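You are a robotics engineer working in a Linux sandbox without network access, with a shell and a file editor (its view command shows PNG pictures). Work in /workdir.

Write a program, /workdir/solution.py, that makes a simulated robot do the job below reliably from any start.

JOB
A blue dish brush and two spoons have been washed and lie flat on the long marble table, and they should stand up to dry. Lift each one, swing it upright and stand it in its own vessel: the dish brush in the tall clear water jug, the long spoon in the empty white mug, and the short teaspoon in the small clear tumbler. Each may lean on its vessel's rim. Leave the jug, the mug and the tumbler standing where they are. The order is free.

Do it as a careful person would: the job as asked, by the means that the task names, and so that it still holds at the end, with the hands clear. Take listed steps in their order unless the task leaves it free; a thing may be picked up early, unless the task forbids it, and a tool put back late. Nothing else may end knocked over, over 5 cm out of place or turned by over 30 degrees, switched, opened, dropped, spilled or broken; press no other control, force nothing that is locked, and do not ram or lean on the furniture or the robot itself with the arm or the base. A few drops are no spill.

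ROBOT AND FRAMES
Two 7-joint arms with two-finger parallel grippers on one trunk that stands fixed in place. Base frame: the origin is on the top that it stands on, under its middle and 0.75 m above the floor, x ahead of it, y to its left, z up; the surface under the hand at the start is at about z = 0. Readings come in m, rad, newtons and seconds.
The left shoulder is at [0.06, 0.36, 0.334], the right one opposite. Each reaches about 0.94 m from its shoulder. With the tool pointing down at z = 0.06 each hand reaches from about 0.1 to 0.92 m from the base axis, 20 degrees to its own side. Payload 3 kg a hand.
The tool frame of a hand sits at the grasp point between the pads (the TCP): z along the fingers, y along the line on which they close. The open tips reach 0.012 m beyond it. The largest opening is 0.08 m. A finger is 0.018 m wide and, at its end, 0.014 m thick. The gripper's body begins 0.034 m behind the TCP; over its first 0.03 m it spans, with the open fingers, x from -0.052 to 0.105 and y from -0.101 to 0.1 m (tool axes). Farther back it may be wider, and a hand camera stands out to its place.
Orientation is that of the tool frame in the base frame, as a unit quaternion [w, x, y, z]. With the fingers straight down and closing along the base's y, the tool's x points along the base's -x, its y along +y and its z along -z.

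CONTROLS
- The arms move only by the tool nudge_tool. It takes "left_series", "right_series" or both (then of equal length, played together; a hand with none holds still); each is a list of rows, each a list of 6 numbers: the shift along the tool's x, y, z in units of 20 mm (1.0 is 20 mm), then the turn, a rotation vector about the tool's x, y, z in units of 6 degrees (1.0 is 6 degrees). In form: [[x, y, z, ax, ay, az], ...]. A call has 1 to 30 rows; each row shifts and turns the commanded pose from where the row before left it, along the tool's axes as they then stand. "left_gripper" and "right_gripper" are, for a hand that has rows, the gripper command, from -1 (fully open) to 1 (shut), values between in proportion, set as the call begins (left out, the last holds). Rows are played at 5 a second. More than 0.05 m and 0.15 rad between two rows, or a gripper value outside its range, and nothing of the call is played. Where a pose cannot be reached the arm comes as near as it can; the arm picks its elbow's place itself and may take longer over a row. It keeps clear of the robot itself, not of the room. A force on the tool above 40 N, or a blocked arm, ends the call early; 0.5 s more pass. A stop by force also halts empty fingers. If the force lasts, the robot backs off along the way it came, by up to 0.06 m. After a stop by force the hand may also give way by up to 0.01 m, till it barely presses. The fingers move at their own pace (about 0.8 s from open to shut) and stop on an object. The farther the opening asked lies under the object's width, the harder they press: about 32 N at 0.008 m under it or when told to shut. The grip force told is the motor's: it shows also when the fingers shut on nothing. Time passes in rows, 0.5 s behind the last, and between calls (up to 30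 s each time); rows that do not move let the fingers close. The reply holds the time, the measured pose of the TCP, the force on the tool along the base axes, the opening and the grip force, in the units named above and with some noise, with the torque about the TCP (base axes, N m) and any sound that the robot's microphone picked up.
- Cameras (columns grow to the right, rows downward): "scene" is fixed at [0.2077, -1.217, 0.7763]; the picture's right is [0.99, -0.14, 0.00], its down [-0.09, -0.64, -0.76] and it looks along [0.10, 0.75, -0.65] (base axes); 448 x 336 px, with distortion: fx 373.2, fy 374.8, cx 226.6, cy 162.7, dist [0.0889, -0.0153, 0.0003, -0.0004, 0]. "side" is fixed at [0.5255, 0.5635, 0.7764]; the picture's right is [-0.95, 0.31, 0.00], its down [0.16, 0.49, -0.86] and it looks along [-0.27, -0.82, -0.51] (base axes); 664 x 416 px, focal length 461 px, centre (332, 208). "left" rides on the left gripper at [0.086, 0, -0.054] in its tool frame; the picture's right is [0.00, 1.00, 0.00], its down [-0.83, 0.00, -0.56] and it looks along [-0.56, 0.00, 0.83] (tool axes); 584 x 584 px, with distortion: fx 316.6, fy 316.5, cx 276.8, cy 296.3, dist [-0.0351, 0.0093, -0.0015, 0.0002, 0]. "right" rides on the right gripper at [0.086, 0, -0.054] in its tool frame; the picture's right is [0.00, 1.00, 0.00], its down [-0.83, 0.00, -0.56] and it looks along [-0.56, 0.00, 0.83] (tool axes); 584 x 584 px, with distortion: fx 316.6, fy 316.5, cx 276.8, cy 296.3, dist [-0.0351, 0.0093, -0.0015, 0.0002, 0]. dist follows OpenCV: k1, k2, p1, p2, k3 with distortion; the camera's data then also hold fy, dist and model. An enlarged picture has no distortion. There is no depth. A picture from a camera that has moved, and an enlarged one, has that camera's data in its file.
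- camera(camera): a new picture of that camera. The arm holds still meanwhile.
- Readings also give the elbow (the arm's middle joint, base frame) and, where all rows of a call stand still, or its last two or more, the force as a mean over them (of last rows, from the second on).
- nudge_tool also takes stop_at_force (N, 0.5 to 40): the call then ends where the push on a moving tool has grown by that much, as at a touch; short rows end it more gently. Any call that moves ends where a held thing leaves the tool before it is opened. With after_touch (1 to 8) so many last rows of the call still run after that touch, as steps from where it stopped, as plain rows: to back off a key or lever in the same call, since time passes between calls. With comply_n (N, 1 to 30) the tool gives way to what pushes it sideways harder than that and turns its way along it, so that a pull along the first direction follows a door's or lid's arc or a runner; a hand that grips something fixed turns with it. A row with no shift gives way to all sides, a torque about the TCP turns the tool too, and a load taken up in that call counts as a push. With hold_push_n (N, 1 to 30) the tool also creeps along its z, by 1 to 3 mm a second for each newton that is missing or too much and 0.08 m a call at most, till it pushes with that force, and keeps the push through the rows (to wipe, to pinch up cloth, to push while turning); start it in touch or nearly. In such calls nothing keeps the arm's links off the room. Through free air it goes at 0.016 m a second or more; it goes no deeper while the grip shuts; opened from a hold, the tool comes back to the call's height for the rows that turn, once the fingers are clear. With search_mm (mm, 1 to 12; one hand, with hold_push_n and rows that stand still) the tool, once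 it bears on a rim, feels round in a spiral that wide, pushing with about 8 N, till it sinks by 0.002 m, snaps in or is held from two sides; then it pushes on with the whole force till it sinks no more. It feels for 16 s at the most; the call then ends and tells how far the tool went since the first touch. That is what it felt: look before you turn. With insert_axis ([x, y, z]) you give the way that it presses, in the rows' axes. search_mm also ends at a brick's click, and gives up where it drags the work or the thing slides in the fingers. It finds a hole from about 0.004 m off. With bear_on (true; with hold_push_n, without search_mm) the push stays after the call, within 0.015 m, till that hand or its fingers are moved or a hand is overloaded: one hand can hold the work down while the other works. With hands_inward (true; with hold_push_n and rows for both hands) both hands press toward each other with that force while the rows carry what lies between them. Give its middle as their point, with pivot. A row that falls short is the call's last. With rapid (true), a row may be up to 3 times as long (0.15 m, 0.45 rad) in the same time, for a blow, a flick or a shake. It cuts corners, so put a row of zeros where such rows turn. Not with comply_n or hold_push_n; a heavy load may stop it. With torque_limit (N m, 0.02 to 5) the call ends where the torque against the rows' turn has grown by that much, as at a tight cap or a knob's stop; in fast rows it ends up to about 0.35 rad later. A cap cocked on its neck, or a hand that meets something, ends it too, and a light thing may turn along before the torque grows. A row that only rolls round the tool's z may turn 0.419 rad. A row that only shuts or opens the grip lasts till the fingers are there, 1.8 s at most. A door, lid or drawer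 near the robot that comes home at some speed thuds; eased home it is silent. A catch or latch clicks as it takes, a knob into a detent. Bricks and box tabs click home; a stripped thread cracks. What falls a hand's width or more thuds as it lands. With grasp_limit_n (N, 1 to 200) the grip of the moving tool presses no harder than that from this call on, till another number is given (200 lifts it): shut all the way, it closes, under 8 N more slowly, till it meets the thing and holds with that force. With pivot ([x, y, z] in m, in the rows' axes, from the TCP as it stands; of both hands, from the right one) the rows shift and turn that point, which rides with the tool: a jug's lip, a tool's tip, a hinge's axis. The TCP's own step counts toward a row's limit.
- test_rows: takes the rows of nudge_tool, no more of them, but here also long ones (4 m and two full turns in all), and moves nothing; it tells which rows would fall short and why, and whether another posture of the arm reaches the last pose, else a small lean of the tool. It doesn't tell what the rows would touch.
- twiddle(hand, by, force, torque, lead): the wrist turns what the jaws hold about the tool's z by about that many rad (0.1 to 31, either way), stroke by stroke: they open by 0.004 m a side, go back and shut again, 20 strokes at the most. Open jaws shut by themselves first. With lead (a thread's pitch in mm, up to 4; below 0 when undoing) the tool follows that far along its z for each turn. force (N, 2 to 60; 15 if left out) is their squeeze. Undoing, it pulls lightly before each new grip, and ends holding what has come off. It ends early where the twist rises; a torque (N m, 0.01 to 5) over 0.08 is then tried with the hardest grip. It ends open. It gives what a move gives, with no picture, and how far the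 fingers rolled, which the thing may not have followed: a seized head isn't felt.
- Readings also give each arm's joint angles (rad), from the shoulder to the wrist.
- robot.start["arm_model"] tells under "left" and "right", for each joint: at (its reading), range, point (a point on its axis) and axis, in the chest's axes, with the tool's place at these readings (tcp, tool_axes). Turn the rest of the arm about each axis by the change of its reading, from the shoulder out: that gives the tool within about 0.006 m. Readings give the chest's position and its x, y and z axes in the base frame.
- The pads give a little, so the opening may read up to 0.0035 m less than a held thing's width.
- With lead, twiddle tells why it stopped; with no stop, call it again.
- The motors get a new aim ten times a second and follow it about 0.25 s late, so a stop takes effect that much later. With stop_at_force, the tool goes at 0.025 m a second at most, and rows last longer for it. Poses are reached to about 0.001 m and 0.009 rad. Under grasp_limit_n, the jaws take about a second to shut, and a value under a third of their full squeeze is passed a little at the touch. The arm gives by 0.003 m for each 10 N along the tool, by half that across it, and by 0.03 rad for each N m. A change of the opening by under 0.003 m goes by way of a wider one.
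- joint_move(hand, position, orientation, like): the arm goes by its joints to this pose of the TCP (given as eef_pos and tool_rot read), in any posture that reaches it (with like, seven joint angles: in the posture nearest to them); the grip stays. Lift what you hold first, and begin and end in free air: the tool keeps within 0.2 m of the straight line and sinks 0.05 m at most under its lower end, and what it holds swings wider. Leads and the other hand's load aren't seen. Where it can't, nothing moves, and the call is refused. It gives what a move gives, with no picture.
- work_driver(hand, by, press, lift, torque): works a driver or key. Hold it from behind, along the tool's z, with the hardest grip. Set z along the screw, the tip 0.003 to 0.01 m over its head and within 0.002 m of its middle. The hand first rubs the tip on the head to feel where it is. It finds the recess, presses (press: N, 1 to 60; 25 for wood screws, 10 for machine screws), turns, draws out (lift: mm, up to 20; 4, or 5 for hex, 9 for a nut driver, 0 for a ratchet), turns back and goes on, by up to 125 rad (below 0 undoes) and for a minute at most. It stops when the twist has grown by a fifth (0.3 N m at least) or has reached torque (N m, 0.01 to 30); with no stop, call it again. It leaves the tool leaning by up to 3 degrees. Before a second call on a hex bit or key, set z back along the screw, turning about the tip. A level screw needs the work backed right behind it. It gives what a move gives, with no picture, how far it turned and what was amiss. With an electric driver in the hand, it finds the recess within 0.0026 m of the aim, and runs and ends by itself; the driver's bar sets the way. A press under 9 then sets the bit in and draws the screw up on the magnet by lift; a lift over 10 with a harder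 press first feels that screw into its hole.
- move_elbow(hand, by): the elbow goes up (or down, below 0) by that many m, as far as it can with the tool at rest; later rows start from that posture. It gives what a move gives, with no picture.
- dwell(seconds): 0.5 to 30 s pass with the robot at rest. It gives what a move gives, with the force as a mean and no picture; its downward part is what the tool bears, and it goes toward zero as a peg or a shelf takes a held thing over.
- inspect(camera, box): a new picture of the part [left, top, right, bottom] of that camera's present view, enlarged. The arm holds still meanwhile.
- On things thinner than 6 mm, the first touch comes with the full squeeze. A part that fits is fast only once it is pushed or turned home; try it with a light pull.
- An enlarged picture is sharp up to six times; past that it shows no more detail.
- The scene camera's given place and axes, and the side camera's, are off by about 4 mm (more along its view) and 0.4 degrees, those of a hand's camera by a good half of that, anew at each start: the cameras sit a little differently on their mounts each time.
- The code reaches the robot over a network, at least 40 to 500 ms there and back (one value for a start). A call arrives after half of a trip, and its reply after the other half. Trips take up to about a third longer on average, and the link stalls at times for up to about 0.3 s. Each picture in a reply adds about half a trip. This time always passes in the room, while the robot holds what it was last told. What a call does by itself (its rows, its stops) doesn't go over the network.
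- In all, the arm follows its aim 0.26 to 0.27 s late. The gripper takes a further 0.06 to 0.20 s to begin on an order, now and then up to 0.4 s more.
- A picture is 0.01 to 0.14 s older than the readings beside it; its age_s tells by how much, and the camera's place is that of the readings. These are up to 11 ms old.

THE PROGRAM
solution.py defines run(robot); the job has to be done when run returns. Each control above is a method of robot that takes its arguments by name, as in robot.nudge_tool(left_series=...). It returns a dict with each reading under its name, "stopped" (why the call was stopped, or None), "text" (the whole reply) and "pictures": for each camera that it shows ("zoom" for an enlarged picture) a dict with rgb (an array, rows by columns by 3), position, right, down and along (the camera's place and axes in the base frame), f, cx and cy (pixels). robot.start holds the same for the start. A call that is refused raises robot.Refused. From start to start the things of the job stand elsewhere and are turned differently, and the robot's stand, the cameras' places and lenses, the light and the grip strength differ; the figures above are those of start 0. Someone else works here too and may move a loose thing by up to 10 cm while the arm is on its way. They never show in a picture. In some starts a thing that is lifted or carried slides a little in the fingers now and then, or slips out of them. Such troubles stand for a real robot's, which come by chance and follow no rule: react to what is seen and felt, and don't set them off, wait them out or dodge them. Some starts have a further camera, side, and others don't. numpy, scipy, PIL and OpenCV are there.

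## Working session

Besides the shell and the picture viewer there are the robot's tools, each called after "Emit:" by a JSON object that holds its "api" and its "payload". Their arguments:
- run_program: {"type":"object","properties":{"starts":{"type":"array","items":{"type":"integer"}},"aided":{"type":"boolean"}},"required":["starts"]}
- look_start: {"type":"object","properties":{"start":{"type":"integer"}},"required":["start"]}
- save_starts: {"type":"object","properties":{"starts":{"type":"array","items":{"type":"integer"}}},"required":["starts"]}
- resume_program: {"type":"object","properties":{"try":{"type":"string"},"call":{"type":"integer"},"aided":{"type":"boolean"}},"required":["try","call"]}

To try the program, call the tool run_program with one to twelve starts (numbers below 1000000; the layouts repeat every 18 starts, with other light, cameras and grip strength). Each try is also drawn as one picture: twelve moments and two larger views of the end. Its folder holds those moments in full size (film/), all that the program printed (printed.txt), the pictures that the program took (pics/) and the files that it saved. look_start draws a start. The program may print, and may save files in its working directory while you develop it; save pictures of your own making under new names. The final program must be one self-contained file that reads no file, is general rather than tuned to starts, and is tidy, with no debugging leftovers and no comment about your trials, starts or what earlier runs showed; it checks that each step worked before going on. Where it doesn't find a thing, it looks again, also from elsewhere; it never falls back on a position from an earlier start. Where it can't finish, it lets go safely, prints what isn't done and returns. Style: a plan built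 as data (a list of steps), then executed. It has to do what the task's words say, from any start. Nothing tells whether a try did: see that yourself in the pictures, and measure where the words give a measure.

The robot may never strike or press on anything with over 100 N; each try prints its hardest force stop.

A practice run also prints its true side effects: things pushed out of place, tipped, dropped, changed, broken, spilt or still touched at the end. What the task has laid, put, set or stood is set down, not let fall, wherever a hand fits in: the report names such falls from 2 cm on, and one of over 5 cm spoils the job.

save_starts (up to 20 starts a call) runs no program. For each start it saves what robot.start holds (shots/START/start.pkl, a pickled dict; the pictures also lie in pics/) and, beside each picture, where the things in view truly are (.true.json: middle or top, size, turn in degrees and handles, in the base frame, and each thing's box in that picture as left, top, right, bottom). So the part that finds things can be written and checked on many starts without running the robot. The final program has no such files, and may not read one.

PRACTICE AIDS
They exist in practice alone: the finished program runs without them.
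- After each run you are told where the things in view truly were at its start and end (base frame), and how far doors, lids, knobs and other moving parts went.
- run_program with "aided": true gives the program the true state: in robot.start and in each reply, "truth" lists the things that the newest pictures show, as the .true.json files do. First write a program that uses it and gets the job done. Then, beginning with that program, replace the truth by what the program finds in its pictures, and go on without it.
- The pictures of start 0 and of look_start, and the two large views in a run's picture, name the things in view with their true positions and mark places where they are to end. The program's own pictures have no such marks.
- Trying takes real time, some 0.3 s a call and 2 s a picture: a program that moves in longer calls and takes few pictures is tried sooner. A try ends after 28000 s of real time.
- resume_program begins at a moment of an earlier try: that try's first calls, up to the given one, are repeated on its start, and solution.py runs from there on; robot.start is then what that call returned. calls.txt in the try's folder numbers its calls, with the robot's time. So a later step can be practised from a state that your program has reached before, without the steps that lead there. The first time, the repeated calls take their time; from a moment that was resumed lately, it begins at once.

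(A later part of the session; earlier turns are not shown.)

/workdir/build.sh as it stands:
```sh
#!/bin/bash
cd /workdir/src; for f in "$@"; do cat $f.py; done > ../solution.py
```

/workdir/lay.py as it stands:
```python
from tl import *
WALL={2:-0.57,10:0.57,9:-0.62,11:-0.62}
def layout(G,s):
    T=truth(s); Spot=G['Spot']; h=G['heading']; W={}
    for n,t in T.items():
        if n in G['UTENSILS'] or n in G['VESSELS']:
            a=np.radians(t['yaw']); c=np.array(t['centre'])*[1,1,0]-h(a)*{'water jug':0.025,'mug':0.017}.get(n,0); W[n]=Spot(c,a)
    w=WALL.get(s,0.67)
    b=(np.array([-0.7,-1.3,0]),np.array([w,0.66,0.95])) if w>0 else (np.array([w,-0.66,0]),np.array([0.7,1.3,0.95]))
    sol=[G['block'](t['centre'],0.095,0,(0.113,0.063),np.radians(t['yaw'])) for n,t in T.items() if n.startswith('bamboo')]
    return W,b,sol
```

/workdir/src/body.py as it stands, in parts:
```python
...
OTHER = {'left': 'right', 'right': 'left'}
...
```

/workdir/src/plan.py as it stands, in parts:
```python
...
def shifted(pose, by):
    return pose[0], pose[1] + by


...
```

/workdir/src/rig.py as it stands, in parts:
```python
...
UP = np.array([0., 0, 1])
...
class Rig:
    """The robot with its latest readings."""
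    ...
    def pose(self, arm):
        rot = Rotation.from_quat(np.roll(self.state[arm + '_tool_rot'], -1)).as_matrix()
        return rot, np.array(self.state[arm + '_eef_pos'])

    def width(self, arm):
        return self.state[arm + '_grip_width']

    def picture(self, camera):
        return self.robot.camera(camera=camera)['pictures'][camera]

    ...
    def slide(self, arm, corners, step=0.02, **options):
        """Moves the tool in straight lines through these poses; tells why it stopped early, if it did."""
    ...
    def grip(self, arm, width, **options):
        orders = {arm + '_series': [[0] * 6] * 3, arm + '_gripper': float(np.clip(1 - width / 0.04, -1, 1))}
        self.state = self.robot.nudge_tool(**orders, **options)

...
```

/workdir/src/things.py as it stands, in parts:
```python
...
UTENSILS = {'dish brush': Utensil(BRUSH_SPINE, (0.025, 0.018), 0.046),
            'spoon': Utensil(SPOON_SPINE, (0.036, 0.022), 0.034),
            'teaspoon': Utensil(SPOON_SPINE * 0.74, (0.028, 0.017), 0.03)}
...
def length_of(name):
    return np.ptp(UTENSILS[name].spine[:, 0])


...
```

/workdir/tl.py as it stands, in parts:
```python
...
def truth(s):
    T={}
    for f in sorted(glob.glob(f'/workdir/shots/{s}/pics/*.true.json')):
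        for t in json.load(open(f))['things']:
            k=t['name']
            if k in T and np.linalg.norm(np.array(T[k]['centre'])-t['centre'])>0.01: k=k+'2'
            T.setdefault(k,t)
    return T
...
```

View /workdir/runs/017_start19/film.png

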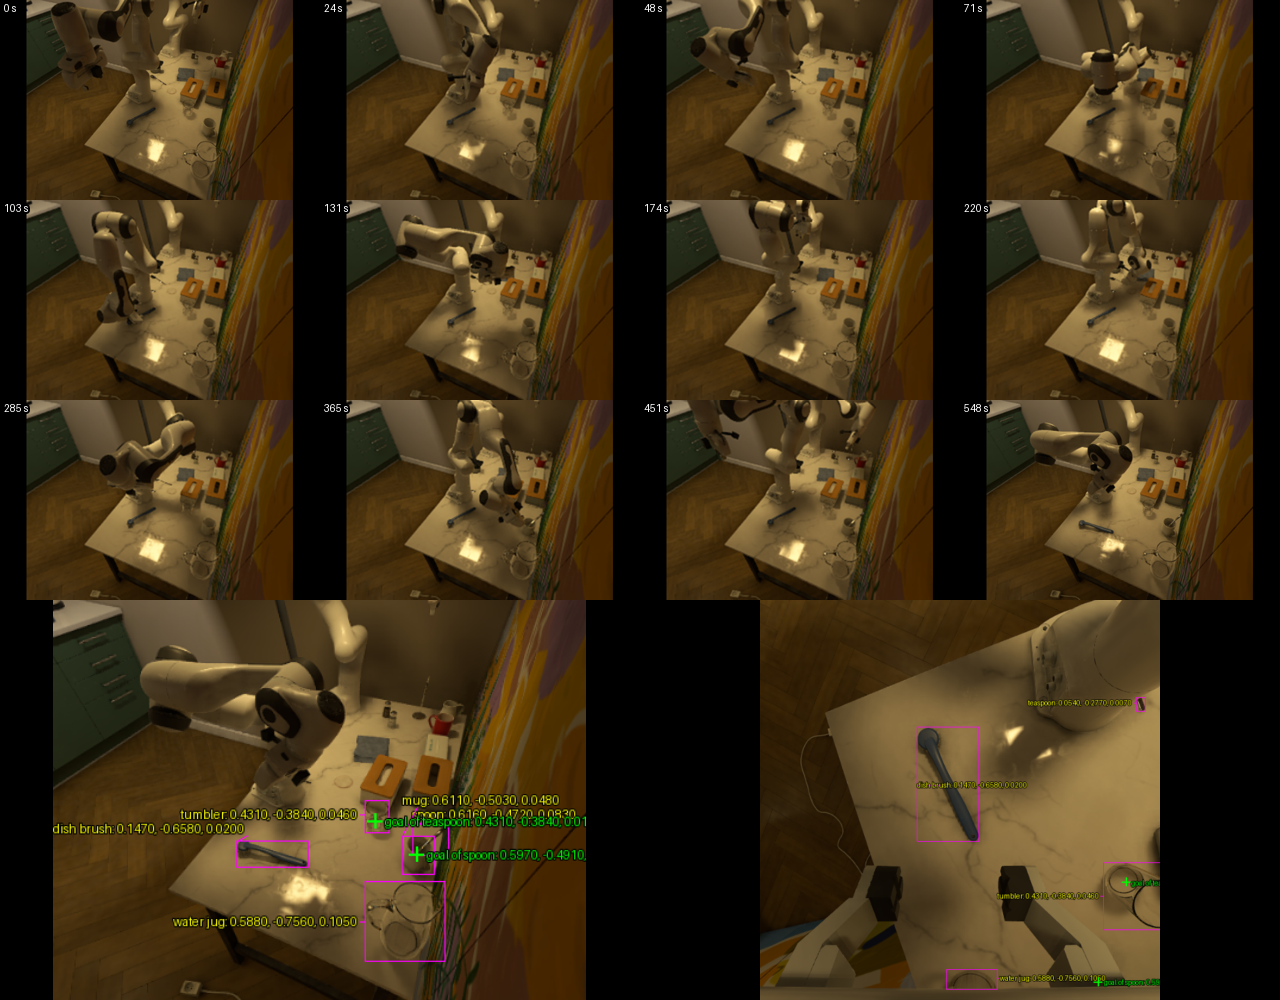

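```bash
cd /workdir; cat runs/017_start19/calls.txt | sed -n 80,88p | cut -c1-200; for d in 016_start34 016_start36 017_start18 017_start21 017_start27; do echo $d; python3 rl.py $d 0 400 | grep "g 1.0" | cut -c1-120; done; python3 rl.py 017_start27 73 77 'dish brush';  python3 rl.py 017_start27 156 161 'spoon'; python3 rl.py 017_start21 155 168 teaspoon;
```

```text
80 147.8 s nudge_tool
81 148.2 s camera
82 150.4 s nudge_tool
83 153.6 s nudge_tool
84 155.5 s nudge_tool
85 157.3 s joint_move
86 158.8 s joint_move
87 159.3 s camera
88 161.5 s joint_move
016_start34
41 nudge_ r rows 3 g 1.0 f None t 57.9 p [ 0.138 -0.183  0.015] w 0.0106 ff 32.2 F [0.0, 0.0, 0.6] q 
79 nudge_ r rows 3 g 1.0 f None t 115.8 p [ 0.131 -0.669  0.015] w 0.0241 ff 31.7 F [-0.8, 0.8, 0.6] q 
016_start36
38 nudge_ r rows 3 g 1.0 f None t 68.6 p [ 0.212 -0.052  0.018] w 0.0074 ff 43.6 F [-0.2, 0.6, 0.1] q 
79 nudge_ r rows 3 g 1.0 f None t 137.8 p [ 0.14  -0.63   0.015] w 0.0237 ff 42.8 F [0.3, 0.1, -0.5] q 
017_start18
47 nudge_ l rows 3 g 1.0 f None t 79.9 p [ 0.155 -0.158  0.012] w 0.006 ff 39.9 F [-0.8, -0.2, -0.3] q 
017_start21
45 nudge_ r rows 3 g 1.0 f None t 91.6 p [ 0.049 -0.15   0.014] w 0.0022 ff 42.0 F [-0.3, -0.3, 0.4] q 
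77 nudge_ r rows 3 g 1.0 f None t 153.8 p [0.148 0.179 0.019] w 0.0064 ff 41.7 F [0.0, 0.6, 0.1] q 
97 nudge_ l rows 3 g 1.0 f None t 207.4 p [ 0.219 -0.198  0.023] w 0.0219 ff 42.1 F [-0.5, 0.0, -1.2] q 
120 nudge_ r rows 3 g 1.0 f None t 250.7 p [ 0.406 -0.18   0.015] w 0.0237 ff 41.9 F [1.3, -0.1, -0.2] q 
156 nudge_ r rows 3 g 1.0 f None t 317.4 p [-0.025 -0.152  0.015] w 0.0068 ff 41.8 F [-0.1, 0.3, 0.6] q 
017_start27
74 nudge_ l rows 3 g 1.0 f None t 102.4 p [-0.225  0.67   0.015] w 0.024 ff 33.7 F [-0.6, 1.0, -0.1] q 
94 nudge_ l rows 3 g 1.0 f None t 129.8 p [-0.03   0.484  0.017] w 0.0 ff 23.8 F [0.3, -0.4, 1.2] q 
118 nudge_ l rows 3 g 1.0 f None t 172.1 p [0.05 0.11 0.02] w 0.0056 ff 34.2 F [0.5, 0.3, -0.6] q 
157 nudge_ l rows 3 g 1.0 f None t 232.1 p [-0.094  0.153  0.015] w 0.01 ff 34.3 F [0.6, -0.1, 1.5] q 
186 nudge_ l rows 3 g 1.0 f None t 276.6 p [-0.23   0.672  0.015] w 0.0241 ff 33.9 F [0.1, -0.5, 1.5] q 
221 nudge_ l rows 3 g 1.0 f None t 342.8 p [-0.187  0.102  0.015] w 0.0076 ff 34.0 F [0.8, -1.4, -0.3] q 
243 nudge_ l rows 3 g 1.0 f None t 374.1 p [-0.166  0.106  0.015] w 0.0097 ff 33.9 F [-0.6, 0.0, -0.4] q 
73 camera l 
       dish brush [-0.132, 0.705, 0.02] yaw 21.0 tilt 0 {'foot_top_z': [0.0, 0.039]}
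74 nudge_ l rows 3 g 1.0 f None t 102.4 p [-0.225  0.67   0.015] w 0.024 ff 33.7 F [-0.6, 1.0, -0.1] q 
       dish brush [-0.132, 0.705, 0.02] yaw 21.0 tilt 0 {'foot_top_z': [0.0, 0.039]}
75 nudge_ l rows 16 g None f None t 104.8 p [-0.225  0.669  0.087] w 0.0 ff 26.4 F [0.6, -0.3, -0.3] q  STOP stopped in row 9 (left hand): the held thing left the tool; the comman
       dish brush [-0.137, 0.705, 0.02] yaw 20.0 tilt 0 {'foot_top_z': [0.0, 0.039]}
76 nudge_ l rows 3 g -0.1499999999999999 f None t 106.4 p [-0.225  0.669  0.086] w 0.0463 ff 0.0 F [0.0, -0.4, -0.5] q 
       dish brush [-0.137, 0.705, 0.02] yaw 20.0 tilt 0 {'foot_top_z': [0.0, 0.039]}
77 joint_ l t 108.1 p [-0.22   0.754  0.212] w 0.0463 ff 0.1 F [-0.7, -0.6, 0.1] q 
       dish brush [-0.137, 0.705, 0.02] yaw 20.0 tilt 0 {'foot_top_z': [0.0, 0.039]}
156 camera l 
       spoon [-0.037, 0.142, 0.009] yaw -11.0 tilt 14 {'foot_top_z': [-0.005, 0.023]}
157 nudge_ l rows 3 g 1.0 f None t 232.1 p [-0.094  0.153  0.015] w 0.01 ff 34.3 F [0.6, -0.1, 1.5] q 
       spoon [-0.037, 0.142, 0.009] yaw -13.0 tilt 14 {'foot_top_z': [-0.005, 0.023]}
158 nudge_ l rows 13 g None f None t 235.3 p [-0.096  0.154  0.167] w 0.0018 ff 34.0 F [-0.2, 0.3, -0.8] q 
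       spoon [-0.039, 0.14, 0.163] yaw -20.0 tilt 88 {'foot_top_z': [0.137, 0.189]}
159 camera l 
       spoon [-0.039, 0.14, 0.163] yaw -20.0 tilt 88 {'foot_top_z': [0.137, 0.189]}
160 joint_ l t 237.7 p [-0.264  0.17   0.227] w 0.0001 ff 24.3 F [-0.1, -0.1, -0.7] q  heard=thud
       spoon [-0.174, 0.089, 0.009] yaw -48.0 tilt 14 {'foot_top_z': [-0.005, 0.023]}
161 nudge_ l rows 3 g 0.1499999999999999 f None t 239.3 p [-0.263  0.17   0.226] w 0.0341 ff 0.0 F [-0.4, 0.1, -1.0] q 
       spoon [-0.174, 0.089, 0.009] yaw -48.0 tilt 14 {'foot_top_z': [-0.005, 0.023]}
155 camera r 
       teaspoon [0.016, -0.144, 0.007] yaw 11.0 tilt 13 {'foot_top_z': [-0.003, 0.018]}
156 nudge_ r rows 3 g 1.0 f None t 317.4 p [-0.025 -0.152  0.015] w 0.0068 ff 41.8 F [-0.1, 0.3, 0.6] q 
       teaspoon [0.016, -0.145, 0.007] yaw 8.0 tilt 12 {'foot_top_z': [-0.003, 0.017]}
157 nudge_ r rows 13 g None f None t 320.9 p [-0.075 -0.163  0.132] w 0.0068 ff 41.9 F [-0.1, -0.2, -0.5] q 
       teaspoon [-0.034, -0.155, 0.114] yaw 9.0 tilt 17 {'foot_top_z': [0.09, 0.139]}
158 camera r 
       teaspoon [-0.034, -0.155, 0.114] yaw 9.0 tilt 17 {'foot_top_z': [0.09, 0.139]}
159 joint_ r t 324.3 p [-0.088 -0.131  0.204] w 0.0068 ff 42.0 F [0.0, -0.3, 0.5] q 
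       teaspoon [-0.048, -0.121, 0.187] yaw 11.0 tilt 13 {'foot_top_z': [0.164, 0.21]}
160 joint_ r t 325.7 p [-0.088 -0.115  0.284] w 0.0068 ff 41.7 F [0.1, -0.3, 0.3] q 
       teaspoon [-0.048, -0.102, 0.267] yaw 12.0 tilt 18 {'foot_top_z': [0.241, 0.293]}
161 joint_ r t 327.2 p [-0.067 -0.124  0.366] w 0.0068 ff 42.2 F [-0.1, -0.3, -0.1] q 
       teaspoon [-0.029, -0.116, 0.344] yaw 4.0 tilt 32 {'foot_top_z': [0.306, 0.381]}
162 joint_ r t 328.8 p [-0.04  -0.156  0.435] w 0.0068 ff 42.3 F [-0.1, 0.1, -0.4] q 
       teaspoon [-0.005, -0.15, 0.407] yaw -1.0 tilt 45 {'foot_top_z': [0.358, 0.456]}
163 joint_ r t 330.4 p [ 0.009 -0.089  0.431] w 0.0067 ff 42.1 F [0.5, 0.4, 0.1] q 
       teaspoon [0.036, -0.086, 0.395] yaw -3.0 tilt 47 {'foot_top_z': [0.338, 0.452]}
164 joint_ r t 332.2 p [ 0.083 -0.031  0.396] w 0.0067 ff 42.1 F [0.0, 0.4, 0.1] q 
       teaspoon [0.102, -0.03, 0.355] yaw -8.0 tilt 56 {'foot_top_z': [0.293, 0.418]}
165 joint_ r t 333.9 p [ 0.176 -0.002  0.328] w 0.0067 ff 41.9 F [0.1, 0.0, -0.7] q 
       teaspoon [0.188, -0.004, 0.285] yaw -18.0 tilt 64 {'foot_top_z': [0.218, 0.351]}
166 joint_ r t 335.6 p [ 0.246 -0.007  0.267] w 0.0002 ff 32.7 F [0.1, 0.0, -0.8] q  STOP stopped (right hand): the held thing left the tool; the commanded pose
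       teaspoon [0.338, 0.108, 0.018] yaw -92.0 tilt 149 {'foot_top_z': [-0.007, 0.043]}
167 joint_ r t 338.8 p [ 0.165 -0.009  0.379] w 0.0002 ff 32.0 F [0.0, -0.3, -0.1] q 
       teaspoon [0.324, 0.11, 0.008] yaw -105.0 tilt 176 {'foot_top_z': [-0.003, 0.019]}
```

```bash
cd /workdir; cat src/expc.py | head -30; cat > src/exp11.py <<'E'
def run(robot):
    rig = Rig(robot)
    arm = 'right'
    def say(tag):
        s = rig.state
        t = [t for t in s.get('truth', []) if t['name'] == 'spoon']
        print(tag, s['time'], s[arm + '_eef_pos'], s[arm + '_grip_width'], s[arm + '_finger_force'], [(x['centre'], x['yaw'], x['tilt']) for x in t], s['stopped'], s.get('heard'))
    say('start')
    for i in range(14):
        rig.slide(arm, [shifted(rig.aim[arm], 0.01 * UP)], 0.02)
        say(i)
        if rig.width(arm) < 0.001: break
E
./build.sh kin cam body rig things plan exp11
```

```text
import pickle, time, os
np.set_printoptions(precision=3,suppress=True,linewidth=200)
CAM_P=np.array([0.086,0,-0.054]); CAM_R=np.array([[0,1,0],[-0.8275,0,-0.5613],[-0.5613,0,0.8275]]).T
def look_pose(eye,target,down):
    z=unit(np.array(target)-eye); y=unit(np.array(down)-dot(np.array(down),z)*z); C=np.stack([np.cross(y,z),y,z],1)
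    R=C@CAM_R.T
    return R,np.array(eye)-R@CAM_P
def quat(R): return np.roll(Rotation.from_matrix(R).as_quat(),1).tolist()
def near(arm,R,p,q0):
    Q=postures(arm,R,p,np.linspace(LOW[6],HIGH[6],200)).reshape(-1,7); Q=Q[~np.isnan(Q[:,0])]
    return Q[np.argmin(((Q-q0)**2).sum(1))]

def jm(robot,arm,q):
    R,p=tool_pose(arm,q)
    try:
        r=robot.joint_move(hand=arm,position=p.tolist(),orientation=quat(R),like=list(map(float,q)))
    except robot.Refused as e:
        print('refused',np.array(q),e); return None
    print('jm err',np.array(r[arm+'_joint angles'])-q,r['time'],r['stopped']); return r
def pose(r,arm):
    return Rotation.from_quat(np.roll(r[arm+'_tool_rot'],-1)).as_matrix(),np.array(r[arm+'_eef_pos'])
def rows(R,p,poses):
    out=[]
    for R1,p1 in poses:
        out.append((R.T@(p1-p)/0.02).tolist()+(Rotation.from_matrix(R.T@R1).as_rotvec()/np.radians(6)).tolist()); R,p=R1,p1
    return out
def rz(a): return Rotation.from_euler('z',a,degrees=True).as_matrix()
def ry(a): return Rotation.from_euler('y',a,degrees=True).as_matrix()
def rx(a): return Rotation.from_euler('x',a,degrees=True).as_matrix()
DOWN=np.diag([-1.,1,-1])
```

Emit:
{"api": "resume_program", "payload": {"try": "017_start19", "call": 83, "aided": true}}

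```text
start 19: the program ran to its end; ended at 154 s after 1 calls; force stops 0; side effects: none; picture: runs/018_start19/film.png
truly, at the start (base frame, m): dish brush middle [0.141, -0.559, 0.02], turned -116.0 degrees; water jug middle [0.588, -0.756, 0.105], turned -164.0 degrees; spoon middle [0.085, -0.131, 0.009], turned 163.0 degrees; mug middle [0.611, -0.503, 0.048], turned -41.0 degrees; teaspoon middle [0.054, -0.277, 0.007], turned -176.0 degrees; tumbler middle [0.431, -0.384, 0.046], turned 12.0 degrees
truly, at the end (base frame, m): dish brush middle [0.142, -0.557, 0.02], turned -117.0 degrees; water jug middle [0.588, -0.756, 0.105], turned -164.0 degrees; spoon middle [0.095, -0.147, 0.009], turned 174.0 degrees; mug middle [0.611, -0.503, 0.048], turned -41.0 degrees; teaspoon middle [0.054, -0.277, 0.007], turned -176.0 degrees; tumbler middle [0.431, -0.384, 0.046], turned 12.0 degrees; bamboo lid middle [0.41, -0.2, 0.085], turned -93.0 degrees; microfibre cloth middle [0.293, 0.045, 0.007]; tissue middle [0.407, -0.2, 0.068]; tissue box middle [0.41, -0.2, 0.041], turned -93.0 degrees; bamboo lid middle [0.585, -0.13, 0.085], turned -88.0 degrees
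start 152.6 [0.141, -0.1482, 0.1259] 0.0001 18.4 [([0.095, -0.147, 0.009], 174.0, 14)] stopped in row 12 (right hand): the held thing left the tool; the commanded pose is now the measured one None
0 153.7 [0.1408, -0.1479, 0.1351] 0.0001 18.3 [([0.095, -0.147, 0.009], 174.0, 14)] None None
```

Emit:
{"api": "resume_program", "payload": {"try": "017_start19", "call": 82, "aided": true}}

```text
start 19: the program ran to its end; ended at 157 s after 6 calls; force stops 0; side effects: none; picture: runs/019_start19/film.png
truly, at the start (base frame, m): dish brush middle [0.141, -0.559, 0.02], turned -116.0 degrees; water jug middle [0.588, -0.756, 0.105], turned -164.0 degrees; spoon middle [0.085, -0.131, 0.009], turned 163.0 degrees; mug middle [0.611, -0.503, 0.048], turned -41.0 degrees; teaspoon middle [0.054, -0.277, 0.007], turned -176.0 degrees; tumbler middle [0.431, -0.384, 0.046], turned 12.0 degrees
truly, at the end (base frame, m): dish brush middle [0.142, -0.557, 0.02], turned -117.0 degrees; water jug middle [0.588, -0.756, 0.105], turned -164.0 degrees; spoon middle [0.093, -0.145, 0.009], turned 174.0 degrees; mug middle [0.611, -0.503, 0.048], turned -41.0 degrees; teaspoon middle [0.054, -0.277, 0.007], turned -176.0 degrees; tumbler middle [0.431, -0.384, 0.046], turned 12.0 degrees; microfibre cloth middle [0.293, 0.045, 0.007]; tissue middle [0.407, -0.2, 0.068]; bamboo lid middle [0.41, -0.2, 0.085], turned -93.0 degrees; tissue box middle [0.41, -0.2, 0.041], turned -93.0 degrees; bamboo lid middle [0.585, -0.13, 0.085], turned -88.0 degrees; tissue box middle [0.585, -0.13, 0.041], turned -88.0 degrees
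start 149.6 [0.1411, -0.1476, 0.0151] 0.0107 25.1 [([0.082, -0.142, 0.009], 175.0, 1)] None None
0 150.7 [0.141, -0.1478, 0.0247] 0.0107 25.1 [([0.082, -0.142, 0.018], 175.0, 2)] None None
1 151.8 [0.1401, -0.1479, 0.035] 0.0107 24.7 [([0.081, -0.143, 0.028], 175.0, 2)] None None
2 152.9 [0.1404, -0.147, 0.0448] 0.0107 24.9 [([0.081, -0.142, 0.038], 175.0, 2)] None None
3 154.0 [0.1405, -0.1479, 0.0551] 0.0107 25.1 [([0.081, -0.143, 0.048], 175.0, 2)] None None
4 155.1 [0.1407, -0.1481, 0.0653] 0.0118 0.1 [([0.092, -0.147, 0.015], 173.0, 12)] None None
5 156.3 [0.1413, -0.1483, 0.066] 0.0 17.8 [([0.093, -0.145, 0.009], 174.0, 0)] stopped in row 1 (right hand): the held thing left the tool; the commanded pose is now the measured one None
```

```bash
cd /workdir
cat > src/expu.py <<'E'
def inhand(rig, arm, name):
    t = [t for t in rig.state.get('truth', []) if t['name'] == name]
    if not t: return 'unseen'
    t = t[0]; R, p = rig.pose(arm); c = R.T @ (t['centre'] - p); h = R.T @ (t['handles'][0] - p)
    cz, hu, hz = {'spoon': (0.009, -0.026, 0.008), 'teaspoon': (0.007, -0.019, 0.007), 'dish brush': (0.02, -0.065, 0.013)}[name]
    d = c - h; pitch = np.arctan2(d[0], d[2]) - np.arctan2(cz - hz, -hu)
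    ax, up = np.array([np.sin(pitch), 0, np.cos(pitch)]), np.array([np.cos(pitch), 0, -np.sin(pitch)])
    o = c - cz * up; end = o + ax * UTENSILS[name].spine[0, 0] + up * UTENSILS[name].spine[1, 2]
    return 'pitch %.0f end %s c %s tilt %s low %.3f' % (np.degrees(pitch), np.round(end, 4), np.round(c, 4), t['tilt'], t['foot_top_z'][0])
def setup(robot):
    rig = Rig(robot)
    arm = min(OTHER, key=lambda a: rig.pose(a)[1][2])
    name = min((t for t in rig.state['truth'] if t['name'] in UTENSILS), key=lambda t: np.linalg.norm(np.array(t['centre']) - rig.pose(arm)[1]))['name']
    def say(tag):
        s = rig.state
        print(tag, 'z', s[arm + '_eef_pos'][2], 'w', s[arm + '_grip_width'], 'ff', s[arm + '_finger_force'], inhand(rig, arm, name), s['stopped'] or '', s.get('heard') or '')
    return rig, arm, name, say
E
cat > src/exp11.py <<'E'
def run(robot):
    rig, arm, name, say = setup(robot)
    say(name)
    rig.slide(arm, [shifted(rig.aim[arm], 0.025 * UP)], 0.01); say('up')
    for L in (12, 6, 4, 3, 2, 1):
        rig.grip(arm, 0, grasp_limit_n=L); say('L%s' % L)
        t = [t for t in rig.state['truth'] if t['name'] == name][0]
        if t['foot_top_z'][0] < 0.002: break
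    for i in range(8):
        rig.slide(arm, [shifted(rig.aim[arm], length_of(name) / 8 * UP)], 0.01); say(i)
        if rig.width(arm) < 0.001: break
    rig.grip(arm, 0, grasp_limit_n=200); say('full')
    rig.picture(arm)
E
./build.sh kin cam body rig things plan expu exp11
```

```text
(no output)
```

Emit:
{"api": "resume_program", "payload": {"try": "016_start34", "call": 41, "aided": true}}

```text
start 34: the program ran to its end; ended at 71 s after 12 calls; force stops 0; side effects: dessert spoon is still touched; picture: runs/020_start34/film.png
truly, at the start (base frame, m): dish brush middle [0.144, -0.763, 0.02], turned -82.0 degrees; water jug middle [0.369, -0.808, 0.105], turned -168.0 degrees; spoon middle [0.079, -0.18, 0.009], turned 178.0 degrees; mug middle [0.559, -0.716, 0.048], turned -126.0 degrees; teaspoon middle [0.208, -0.373, 0.007], turned 143.0 degrees; tumbler middle [0.301, -0.557, 0.046], turned -145.0 degrees; bamboo lid middle [0.585, -0.13, 0.085], turned -88.0 degrees; bamboo lid middle [0.41, -0.2, 0.085], turned -93.0 degrees; tissue middle [0.407, -0.2, 0.068]; tissue box middle [0.585, -0.13, 0.041], turned -88.0 degrees; tissue box middle [0.41, -0.2, 0.041], turned -93.0 degrees; tissue refill pack middle [0.57, 0.12, 0.025]
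truly, at the end (base frame, m): dish brush middle [0.144, -0.763, 0.02], turned -82.0 degrees; water jug middle [0.369, -0.808, 0.105], turned -168.0 degrees; spoon middle [0.089, -0.18, 0.187], turned 178.0 degrees; mug middle [0.559, -0.716, 0.048], turned -126.0 degrees; teaspoon middle [0.208, -0.373, 0.007], turned 143.0 degrees; tumbler middle [0.301, -0.557, 0.046], turned -145.0 degrees; bamboo lid middle [0.41, -0.2, 0.085], turned -93.0 degrees; tissue middle [0.407, -0.2, 0.068]; tissue box middle [0.41, -0.2, 0.041], turned -93.0 degrees; microfibre cloth middle [0.293, 0.045, 0.007]
spoon z 0.015 w 0.0105 ff 32.2 pitch 43 end [-0.0314  0.0003 -0.0196] c [0.0371 0.0003 0.0457] tilt 1 low 0.000  
up z 0.0413 w 0.0105 ff 31.7 pitch 43 end [-0.0317  0.0001 -0.0194] c [0.037  0.0001 0.0458] tilt 1 low 0.026  
L12 z 0.0409 w 0.0112 ff 12.6 pitch 32 end [-0.0265  0.0003 -0.0232] c [0.0285 0.0003 0.0538] tilt 12 low -0.006  
0 z 0.0644 w 0.0112 ff 12.8 pitch 21 end [-0.0195 -0.0003 -0.0259] c [ 0.0201 -0.0003  0.0602] tilt 22 low -0.008  
1 z 0.0876 w 0.0112 ff 11.9 pitch 10 end [-0.0131 -0.0002 -0.0275] c [ 0.0099 -0.0002  0.0643] tilt 32 low -0.009  
2 z 0.1119 w 0.0112 ff 12.7 pitch 7 end [-0.0121 -0.0003 -0.0279] c [ 0.0059 -0.0003  0.0651] tilt 36 low 0.008  
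3 z 0.1362 w 0.0112 ff 13.1 pitch 6 end [-0.0107 -0.0002 -0.0281] c [ 0.0044 -0.0002  0.0654] tilt 37 low 0.029  
4 z 0.1597 w 0.0112 ff 12.4 pitch 6 end [-0.0109 -0.0004 -0.0276] c [ 0.0042 -0.0004  0.0659] tilt 38 low 0.051  
5 z 0.1833 w 0.0112 ff 12.4 pitch 6 end [-0.0108 -0.0002 -0.0281] c [ 0.0043 -0.0002  0.0654] tilt 38 low 0.074  
6 z 0.2071 w 0.0112 ff 12.5 pitch 6 end [-0.0113 -0.0002 -0.0272] c [ 0.004  -0.0002  0.0662] tilt 38 low 0.097  
7 z 0.231 w 0.0112 ff 12.7 pitch 4 end [-0.0097  0.0003 -0.0283] c [0.0035 0.0003 0.0655] tilt 39 low 0.120  
full z 0.2308 w 0.0104 ff 32.0 pitch 4 end [-0.0096  0.0004 -0.0285] c [0.0036 0.0004 0.0653] tilt 39 low 0.120
```

Emit:
{"api": "resume_program", "payload": {"try": "016_start34", "call": 79, "aided": true}}

```text
start 34: the program ran to its end; ended at 128 s after 13 calls; force stops 0; side effects: brush is still touched; picture: runs/021_start34/film.png
truly, at the start (base frame, m): dish brush middle [0.144, -0.763, 0.02], turned -82.0 degrees; water jug middle [0.369, -0.808, 0.105], turned -168.0 degrees; spoon middle [0.079, -0.18, 0.009], turned 178.0 degrees; mug middle [0.559, -0.716, 0.048], turned -126.0 degrees; teaspoon middle [0.208, -0.373, 0.007], turned 143.0 degrees; tumbler middle [0.301, -0.557, 0.046], turned -145.0 degrees; bamboo lid middle [0.585, -0.13, 0.085], turned -88.0 degrees; bamboo lid middle [0.41, -0.2, 0.085], turned -93.0 degrees; tissue middle [0.407, -0.2, 0.068]; tissue box middle [0.585, -0.13, 0.041], turned -88.0 degrees; tissue box middle [0.41, -0.2, 0.041], turned -93.0 degrees; tissue refill pack middle [0.57, 0.12, 0.025]
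truly, at the end (base frame, m): dish brush middle [0.131, -0.673, 0.168], turned 86.0 degrees; water jug middle [0.369, -0.808, 0.105], turned -168.0 degrees; spoon middle [0.565, -0.672, 0.098], turned -83.0 degrees; mug middle [0.559, -0.716, 0.048], turned -126.0 degrees; teaspoon middle [0.208, -0.373, 0.007], turned 143.0 degrees; tumbler middle [0.301, -0.557, 0.046], turned -145.0 degrees
dish brush z 0.015 w 0.024 ff 32.2 pitch 45 end [-0.0233  0.0003 -0.012 ] c [0.0737 0.0003 0.0664] tilt 0 low 0.000  
up z 0.0399 w 0.024 ff 31.7 pitch 44 end [-0.0229 -0.0001 -0.0128] c [ 0.0732 -0.0001  0.0666] tilt 1 low 0.024  
L12 z 0.0397 w 0.0245 ff 13.7 pitch 43 end [-0.0228 -0.0002 -0.0131] c [ 0.0716 -0.0002  0.0684] tilt 2 low 0.019  
L6 z 0.0406 w 0.0246 ff 7.1 pitch 36 end [-0.0193 -0.     -0.0158] c [ 0.064 -0.     0.077] tilt 9 low -0.007  
0 z 0.0711 w 0.0241 ff 6.9 pitch 27 end [-0.0148  0.     -0.0193] c [0.0531 0.     0.0852] tilt 17 low -0.007  
1 z 0.0777 w 0.0241 ff 7.3 pitch 25 end [-0.0125 -0.0006 -0.0209] c [ 0.0508 -0.0006  0.0865] tilt 19 low -0.007 stopped in row 3 (right hand): the arm was blocked (arm near the robot's body); the commanded pose is now the measured one 
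2 z 0.1088 w 0.0241 ff 7.1 pitch 16 end [-0.0085 -0.0003 -0.0233] c [ 0.0384 -0.0003  0.0923] tilt 28 low -0.006  
3 z 0.1403 w 0.0241 ff 6.8 pitch 6 end [-0.0024 -0.0003 -0.0249] c [ 0.0238 -0.0003  0.097 ] tilt 39 low -0.006  
4 z 0.1708 w 0.0241 ff 7.9 pitch -6 end [ 0.0054 -0.0005 -0.0252] c [ 0.0061 -0.0005  0.0995] tilt 50 low -0.005  
5 z 0.2015 w 0.0241 ff 7.1 pitch -22 end [ 0.0163 -0.0005 -0.0224] c [-0.0184 -0.0005  0.0973] tilt 66 low -0.003  
6 z 0.2323 w 0.0243 ff 6.8 pitch -58 end [ 0.033  -0.0011 -0.0072] c [-0.0649 -0.0011  0.0699] tilt 102 low 0.011  
7 z 0.2635 w 0.0243 ff 7.0 pitch -58 end [ 0.0332 -0.0011 -0.0068] c [-0.0648 -0.0011  0.0703] tilt 102 low 0.042  
full z 0.2631 w 0.0236 ff 30.8 pitch -58 end [ 0.0333 -0.0011 -0.0072] c [-0.0646 -0.0011  0.0699] tilt 102 low 0.042
```

Emit:
{"api": "resume_program", "payload": {"try": "017_start21", "call": 156, "aided": true}}

```text
start 21: the program ran to its end; ended at 327 s after 12 calls; force stops 0; side effects: spoon is still touched; picture: runs/022_start21/film.png
truly, at the start (base frame, m): dish brush middle [0.243, -0.19, 0.02], turned 19.0 degrees; water jug middle [0.383, -0.389, 0.105], turned 1.0 degrees; spoon middle [0.148, 0.179, 0.009], turned 113.0 degrees; mug middle [0.598, -0.259, 0.048], turned 163.0 degrees; teaspoon middle [0.05, -0.136, 0.007], turned 90.0 degrees; tumbler middle [0.268, -0.014, 0.046], turned -67.0 degrees
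truly, at the end (base frame, m): dish brush middle [0.377, -0.411, 0.126], turned 131.0 degrees; water jug middle [0.383, -0.389, 0.105], turned 1.0 degrees; spoon middle [0.13, 0.145, 0.009], turned -150.0 degrees; mug middle [0.598, -0.259, 0.048], turned 163.0 degrees; teaspoon middle [0.014, -0.146, 0.16], turned 9.0 degrees; tumbler middle [0.21, 0.0, 0.046], turned -67.0 degrees
teaspoon z 0.0152 w 0.0065 ff 41.9 pitch 45 end [-0.0299 -0.0005 -0.0114] c [ 0.023  -0.0005  0.0345] tilt 12 low -0.003  
up z 0.0404 w 0.0068 ff 41.5 pitch 31 end [-0.0241  0.001  -0.0163] c [0.0156 0.001  0.0415] tilt 15 low -0.003  
L12 z 0.0402 w 0.0073 ff 15.1 pitch 31 end [-0.0246  0.001  -0.0157] c [0.0151 0.001  0.0421] tilt 16 low -0.006  
0 z 0.0578 w 0.0073 ff 14.4 pitch 30 end [-0.025   0.0011 -0.0165] c [0.0139 0.0011 0.0418] tilt 18 low 0.009  
1 z 0.0757 w 0.0073 ff 14.9 pitch 30 end [-0.0246  0.001  -0.0163] c [0.0143 0.001  0.042 ] tilt 18 low 0.027  
2 z 0.0935 w 0.0073 ff 14.6 pitch 27 end [-0.0221  0.0016 -0.0178] c [0.0136 0.0016 0.0425] tilt 18 low 0.045  
3 z 0.1092 w 0.0073 ff 14.8 pitch 30 end [-0.0252  0.0008 -0.0162] c [0.0136 0.0008 0.0421] tilt 18 low 0.060  
4 z 0.1279 w 0.0073 ff 14.3 pitch 30 end [-0.0248  0.0015 -0.0162] c [0.0141 0.0015 0.0421] tilt 18 low 0.079  
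5 z 0.1461 w 0.0073 ff 14.6 pitch 28 end [-0.0233  0.0008 -0.0164] c [0.0135 0.0008 0.0433] tilt 18 low 0.097  
6 z 0.163 w 0.0073 ff 14.1 pitch 28 end [-0.0232  0.0015 -0.0165] c [0.0136 0.0015 0.0432] tilt 18 low 0.114  
7 z 0.1807 w 0.0073 ff 14.4 pitch 27 end [-0.0223  0.001  -0.0175] c [0.0136 0.001  0.0427] tilt 18 low 0.131  
full z 0.1806 w 0.0065 ff 41.9 pitch 27 end [-0.0223  0.0009 -0.0175] c [0.0136 0.0009 0.0427] tilt 18 low 0.131
```

```bash
cd /workdir; python3 rl.py 017_start18 44 52 -q teaspoon; python3 - <<'E'
import json
for l in open('/workdir/runs/017_start18/log.jsonl'):
    e=json.loads(l)
    if e['call']=='test_rows': print(e['n'], len(list(e['kw'].values())[0]), e['reply']['text'])
E
python3 rl.py 017_start27 138 142 -q; python3 rl.py 017_start19 52 58 'dish brush'; python3 rl.py 017_start19 98 103 'dish brush'
```

```text
44 nudge_ l rows 2 g None f 3 t 76.5 p [ 0.156 -0.158  0.016] w 0.034 ff 0.1 F [-0.4, 0.2, -0.2] q [0.58, 0.76, 0.72, 2.18, -0.98, 0.57, -0.64]
       teaspoon [0.167, -0.152, 0.007] yaw 26.0 tilt 0 {'foot_top_z': [0.0, 0.014]}
45 nudge_ l rows 5 g None f 3 t 78.1 p [ 0.154 -0.159  0.012] w 0.034 ff 0.1 F [-0.1, -0.4, 0.8] q [0.59, 0.76, 0.71, 2.17, -0.99, 0.57, -0.63] STOP stopped in row 5 (left hand): the force on the tool changed by as much
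       teaspoon [0.167, -0.152, 0.007] yaw 26.0 tilt 0 {'foot_top_z': [0.0, 0.014]}
46 camera l 
       teaspoon [0.167, -0.152, 0.007] yaw 26.0 tilt 0 {'foot_top_z': [0.0, 0.014]}
47 nudge_ l rows 3 g 1.0 f None t 79.9 p [ 0.155 -0.158  0.012] w 0.006 ff 39.9 F [-0.8, -0.2, -0.3] q [0.59, 0.76, 0.71, 2.18, -0.99, 0.56, -0.63]
       teaspoon [0.167, -0.152, 0.007] yaw 26.0 tilt 0 {'foot_top_z': [0.0, 0.014]}
48 nudge_ l rows 26 g None f None t 85.7 p [ 0.204 -0.207  0.018] w 0.0054 ff 39.7 F [-1.4, 2.6, 12.3] q [0.44, 0.99, 0.89, 1.95, -1.12, 0.81, -2.44]
       teaspoon [0.208, -0.219, 0.008] yaw -71.0 tilt 24 {'foot_top_z': [-0.005, 0.02]}
49 nudge_ l rows 3 g 0.25 f None t 88.0 p [ 0.204 -0.207  0.018] w 0.03 ff 0.1 F [0.5, -0.5, 0.4] q [0.44, 0.99, 0.89, 1.95, -1.12, 0.81, -2.44]
       teaspoon [0.218, -0.214, 0.007] yaw -53.0 tilt 13 {'foot_top_z': [-0.003, 0.018]}
50 nudge_ l rows 22 g None f None t 93.0 p [ 0.155 -0.158  0.056] w 0.03 ff 0.0 F [0.7, -0.5, 0.1] q [0.55, 0.65, 0.78, 2.23, -0.87, 0.58, -0.71]
       teaspoon [0.218, -0.214, 0.007] yaw -53.0 tilt 13 {'foot_top_z': [-0.003, 0.018]}
40 27 every row is in reach
138 joint_ l t 204.2 p [-0.254  0.525  0.273] w 0.0464 ff 0.0 F [0.1, -0.4, -0.5] q [2.06, -0.79, 1.26, 2.37, 0.75, 1.79, -0.09]
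139 joint_ l t 205.6 p [-0.229  0.671  0.208] w 0.0464 ff 0.1 F [-0.3, -0.3, 0.5] q [1.93, -0.8, 1.63, 2.24, 1.1, 1.86, 0.21]
140 test_r l rows 8 g None f None 
141 nudge_ l rows 8 g None f None t 207.9 p [-0.227  0.668  0.065] w 0.0464 ff 0.1 F [-1.0, 0.2, 0.4] q [1.72, -0.97, 1.98, 2.23, 1.31, 1.71, 0.06]
142 nudge_ l rows 3 g -0.15999999999999992 f None t 209.1 p [-0.227  0.668  0.065] w 0.0464 ff 0.1 F [0.0, 0.3, 0.4] q [1.72, -0.97, 1.98, 2.23, 1.31, 1.71, 0.06]
52 test_r r rows 13 g None f None 
       dish brush [0.141, -0.559, 0.02] yaw -116.0 tilt 0 {'foot_top_z': [0.0, 0.039]}
53 nudge_ r rows 2 g None f None t 99.9 p [ 0.13  -0.582  0.083] w 0.0462 ff 0.1 F [0.1, 0.3, 0.6] q 
       dish brush [0.141, -0.559, 0.02] yaw -116.0 tilt 0 {'foot_top_z': [0.0, 0.039]}
54 camera r 
       dish brush [0.141, -0.559, 0.02] yaw -116.0 tilt 0 {'foot_top_z': [0.0, 0.039]}
55 nudge_ r rows 5 g None f 4 t 102.6 p [ 0.13  -0.582  0.07 ] w 0.0462 ff 0.1 F [-0.4, 0.6, 0.4] q 
       dish brush [0.141, -0.559, 0.02] yaw -116.0 tilt 0 {'foot_top_z': [0.0, 0.039]}
56 nudge_ r rows 7 g None f 3 t 104.5 p [ 0.13  -0.581  0.054] w 0.0462 ff 0.0 F [0.4, -0.2, 0.0] q  STOP stopped in row 5 (right hand): the force on the tool changed by as muc
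       dish brush [0.142, -0.557, 0.02] yaw -116.0 tilt 0 {'foot_top_z': [0.0, 0.039]}
57 nudge_ r rows 4 g None f 3 t 105.8 p [ 0.131 -0.581  0.053] w 0.0462 ff 0.0 F [0.1, 0.6, 0.7] q  STOP stopped in row 2 (right hand): the force on the tool changed by as muc
       dish brush [0.144, -0.553, 0.02] yaw -116.0 tilt 0 {'foot_top_z': [0.0, 0.039]}
58 nudge_ r rows 3 g -0.15500000000000003 f None t 107.3 p [ 0.13  -0.581  0.053] w 0.0462 ff 0.1 F [0.4, -0.1, 1.3] q 
       dish brush [0.144, -0.553, 0.02] yaw -116.0 tilt 0 {'foot_top_z': [0.0, 0.039]}
98 nudge_ r rows 2 g None f None t 185.8 p [ 0.143 -0.553  0.078] w 0.0457 ff 0.0 F [-0.8, -0.1, -0.5] q 
       dish brush [0.144, -0.553, 0.02] yaw -116.0 tilt 0 {'foot_top_z': [0.0, 0.039]}
99 camera r 
       dish brush [0.144, -0.553, 0.02] yaw -116.0 tilt 0 {'foot_top_z': [0.0, 0.039]}
100 nudge_ r rows 5 g None f 4 t 188.4 p [ 0.144 -0.553  0.061] w 0.0457 ff 0.1 F [-0.4, 0.3, 0.3] q 
       dish brush [0.144, -0.553, 0.02] yaw -116.0 tilt 0 {'foot_top_z': [0.0, 0.039]}
101 nudge_ r rows 6 g None f 3 t 189.9 p [ 0.144 -0.553  0.056] w 0.0457 ff 0.1 F [-0.7, -0.2, 0.6] q  STOP stopped in row 3 (right hand): the force on the tool changed by as muc
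       dish brush [0.144, -0.553, 0.02] yaw -116.0 tilt 0 {'foot_top_z': [0.0, 0.039]}
102 nudge_ r rows 5 g None f 3 t 191.2 p [ 0.144 -0.553  0.056] w 0.0457 ff 0.1 F [-0.2, 0.4, -0.1] q  STOP stopped in row 2 (right hand): the force on the tool changed by as muc
       dish brush [0.143, -0.554, 0.02] yaw -116.0 tilt 0 {'foot_top_z': [0.0, 0.039]}
103 nudge_ r rows 3 g -0.1499999999999999 f None t 192.7 p [ 0.144 -0.553  0.056] w 0.0457 ff 0.2 F [-0.7, 0.7, -0.2] q 
       dish brush [0.143, -0.554, 0.02] yaw -116.0 tilt 0 {'foot_top_z': [0.0, 0.039]}
```

```bash
cd /workdir; cat an13.py; cat mock.py; python3 - <<'E'
from tl import *
for k in range(18):
    T=truth(k); out=[]
    for n,L in (('teaspoon',.07),('spoon',.0945),('dish brush',.124)):
        if n not in T: out.append(n+' ?'); continue
        t=T[n]; c=np.array(t['centre'][:2]); a=np.radians(t['yaw']); h=np.array([np.cos(a),np.sin(a)])*L
        y=np.sign(c[1])*.36
        def d(p): return np.hypot(p[0]-np.clip(p[0],-.01,.062),p[1]-y)
        if min(d(c-h),d(c),d(c+h))<.1: out.append('%s c %s yaw %d  end %.3f mid %.3f tip %.3f'%(n,c,t['yaw'],d(c-h),d(c),d(c+h)))
    print(k,out)
E
```

```text
from mock import *
def mkjob(k):
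    r=Mock(k); G['Eyes']=Eyes; job=Job(r); sc=job.scene; sc.table=r.table; sc.clutter=Eyes.boxes(None,0,r.table)+[block(r.table.place([0.16,0.5]),0.27,0,(0.22,0.22))]
    sc.choose_parks(); sc.spots=dict(r.W)
    for a in OTHER: r.setq(a,sc.parks[a])
    job.rig.state=r.rep('x'); sc.arm=sc.arms[0]; return job,sc,r
import os; os.environ['OMP_NUM_THREADS']=os.environ['OPENBLAS_NUM_THREADS']='1'
from lay import *
import sys,time,io,contextlib,traceback
G=src('kin','cam','body','rig','things','plan','room','sight','dev','job','main'); globals().update(G)
TY={0:-.08,1:-.18,2:.03,3:.22,4:.27,5:.12,6:-.18,7:.02,8:.12,9:.13,10:.22,11:.23,12:-.08,13:.02,14:.12,15:-.08,16:-.18,17:-.08}
class Mock:
    class Refused(Exception): pass
    def __init__(s,k,seed=None):
        s.start=start(k); s.st={a:b for a,b in s.start.items() if a not in('pictures','text')}; s.W=layout(G,k)[0]; s.held=None; s.n=0; s.calls={}; s.done={}
        w=WALL.get(k,0.67); s.table=Table([w-0.38*np.sign(w),TY[k]])
        if seed is not None:
            rng=np.random.default_rng(seed*100+k)
            for n in rng.choice(list(s.W),2,replace=False):
                for _ in range(200):
                    sp=Spot(s.W[n].centre+heading(rng.uniform(0,7))*rng.uniform(0.04,0.1),s.W[n].yaw+rng.uniform(-.3,.3))
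                    pts=np.array([sp.centre+heading(sp.yaw)*p[0] for p in sections(n,9)[0]]) if n in UTENSILS else sp.centre[None]; r=0.02 if n in UTENSILS else VESSELS[n].outer+0.005
                    sol=[x for m in s.W if m!=n for x in solids_of(m,s.W[m])]+Eyes.boxes(None,0,s.table)+[block((0,0),1,0.045),block((.06,.36),1,0.06),block((.06,-.36),1,0.06)]
                    if min(block_distance(pts,x).min() for x in sol)>r and s.table.inset(pts).min()>r: s.W[n]=sp;break
    def setq(s,arm,q):
        R,p=tool_pose(arm,q); s.st[arm+'_joint angles']=list(q); s.st[arm+'_eef_pos']=list(p); s.st[arm+'_tool_rot']=list(np.roll(Rotation.from_matrix(R).as_quat(),1))
    def rep(s,k,stopped=None): s.calls[k]=s.calls.get(k,0)+1; return dict(s.st,stopped=stopped,text='')
    def joint_move(s,hand,position,orientation,like): s.setq(hand,np.array(like)); return s.rep('j')
    def play(s,arm,rows,guard=False):
        q=np.array(s.st[arm+'_joint angles']); R,p=tool_pose(arm,q)
        for r in rows:
            p=p+R@np.array(r[:3])*0.02; R=R@Rotation.from_rotvec(np.array(r[3:])*np.radians(6)).as_matrix()
            q2=follow(arm,q[None],R[None],p[None])[0]
            if not slack(q2)>0: return q,'short'
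            q0,q=q,q2
            if guard and s.held and s.held[2]:
                n,H,_=s.held; T=compose((R,p),inverse(H)); v=dict(zip(UTENSILS,VESSELS))[n]
                if (T[1]+T[0]@section(n,length_of(n))[0])[2]<VESSELS[v].floor-0.0005 and r[2]!=0 and (R@r[:3])[2]<-0.9*np.linalg.norm(r[:3]): return q0,'as much as was asked'
        return q,None
    def test_rows(s,**kw):
        (k,rows),=kw.items(); return {'text':'fall short' if s.play(k[:-7],rows)[1] else ''}
    def nudge_tool(s,**kw):
        arm='left' if 'left_series' in kw else 'right'; g=kw.get(arm+'_gripper'); pose=tool_pose(arm,np.array(s.st[arm+'_joint angles']))
        if g is not None:
            s.st[arm+'_grip_width']=0.04*(1-g)
            if g==1:
                for n in UTENSILS:
                    if n not in s.W: continue
                    H=compose(inverse(lying(s.W[n])),pose); pts=sections(n,100)[0]; d=np.linalg.norm(pts-H[1],axis=1)
                    if d.min()<0.034:
                        back=d.argmin()/99*length_of(n); hang=0.015<back<0.04 and 0.6<H[0][0,2]<0.8
                        a=np.arctan2(H[0][0,1],-H[0][1,1]) if H[0][1,1]<0 else np.arctan2(-H[0][0,1],H[0][1,1]); c=pts[d.argmin()]; T=turned(UP,-a); H=compose((T,c-T@c),H); H=(H[0],H[1]*[1,0,1])
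                        s.held=[n,H,None]; s.back=back; s.canhang=hang; s.st[arm+'_grip_width']=0.01
            elif s.held:
                n,H,hung=s.held; T=compose(pose,inverse(H)); s.held=None
                if hung: s.done[n]=T; del s.W[n]
                else: s.W[n]=Spot(T[1]*[1,1,0],np.arctan2(T[0][1,0],T[0][0,0]))
        q,why=s.play(arm,kw[arm+'_series'],'stop_at_force' in kw); s.setq(arm,q)
        if s.held and not s.held[2] and s.canhang and s.st[arm+'_eef_pos'][2]>0.09:
            s.seat=seat_of(s.held[0],Grasp(0,s.back,np.arcsin(s.held[1][0][0,2]),1,0,0))
            if os.environ.get('PIV'): s.seat=s.seat._replace(pitch=0.15)
            s.held[1:]=seat_hold(s.held[0],s.seat),True
        return s.rep('n',why if why!='short' else None)
    def camera(s,camera): s.rep('c'); return {'pictures':{camera:None}}
class Eyes:
    def __init__(s,robot): s.r=robot
    def sight(s,*a): return None
    def boxes(s,sights,table): return [block(table.place([0.12,-0.02]),0.095,0,(0.116,0.066),np.radians(-93)),block(table.place([0.295,0.05]),0.095,0,(0.116,0.066),np.radians(-88))]
    def find(s,name,*a): return s.r.W[name]
    refind=find
    def seat(s,name,*a): return s.r.seat
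if __name__=='__main__':
    verbose='-v' in sys.argv
    for a in sys.argv[1:]:
        if a=='-v': continue
        k,*seed=map(int,a.split(':')); r=Mock(k,*seed); G['Eyes']=Eyes; G['spy']=lambda r:r; G['find_table']=lambda s:r.table; LOG['t0']=t0=time.time(); LOG['loud']=1
        out=io.StringIO()
        with contextlib.redirect_stdout(sys.stdout if verbose else out):
            try: G['run'](r)
            except Exception: print('CRASH',traceback.format_exc()[-700:])
        L=out.getvalue().split('\n'); o=out.getvalue()
        print(a,'done',len(r.done),r.calls,'%ds'%(time.time()-t0),' | '.join(' '.join(l.split()[3:]).replace('dish brush','brush').split('Spot')[0][:72] for l in L if '] shift' in l),sorted(set(l for l in L if l.startswith(('setback','NOT')))),o[o.index('CRASH'):] if 'CRASH' in o else '',flush=True)
0 []
1 ['teaspoon c [ 0.054 -0.277] yaw -176  end 0.107 mid 0.083 tip 0.078']
2 ['teaspoon c [-0.066  0.366] yaw 129  end 0.050 mid 0.056 tip 0.117']
3 []
4 []
5 []
6 ['teaspoon c [-0.065 -0.462] yaw 81  end 0.183 mid 0.116 tip 0.055']
7 []
8 []
9 ['teaspoon c [-0.044  0.425] yaw 77  end 0.050 mid 0.073 tip 0.134']
10 ['spoon c [0.009 0.201] yaw 76  end 0.251 mid 0.159 tip 0.067']
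11 ['spoon c [-0.158  0.26 ] yaw -163  end 0.093 mid 0.179 tip 0.270']
12 ['spoon c [0.147 0.   ] yaw -77  end 0.112 mid 0.085 tip 0.141']
13 ['spoon c [ 0.109 -0.198] yaw 82  end 0.076 mid 0.169 tip 0.263']
14 []
15 []
16 ['teaspoon c [ 0.208 -0.373] yaw 143  end 0.209 mid 0.147 tip 0.095']
17 ['teaspoon c [ 0.109 -0.202] yaw -104  end 0.235 mid 0.165 tip 0.095']
```

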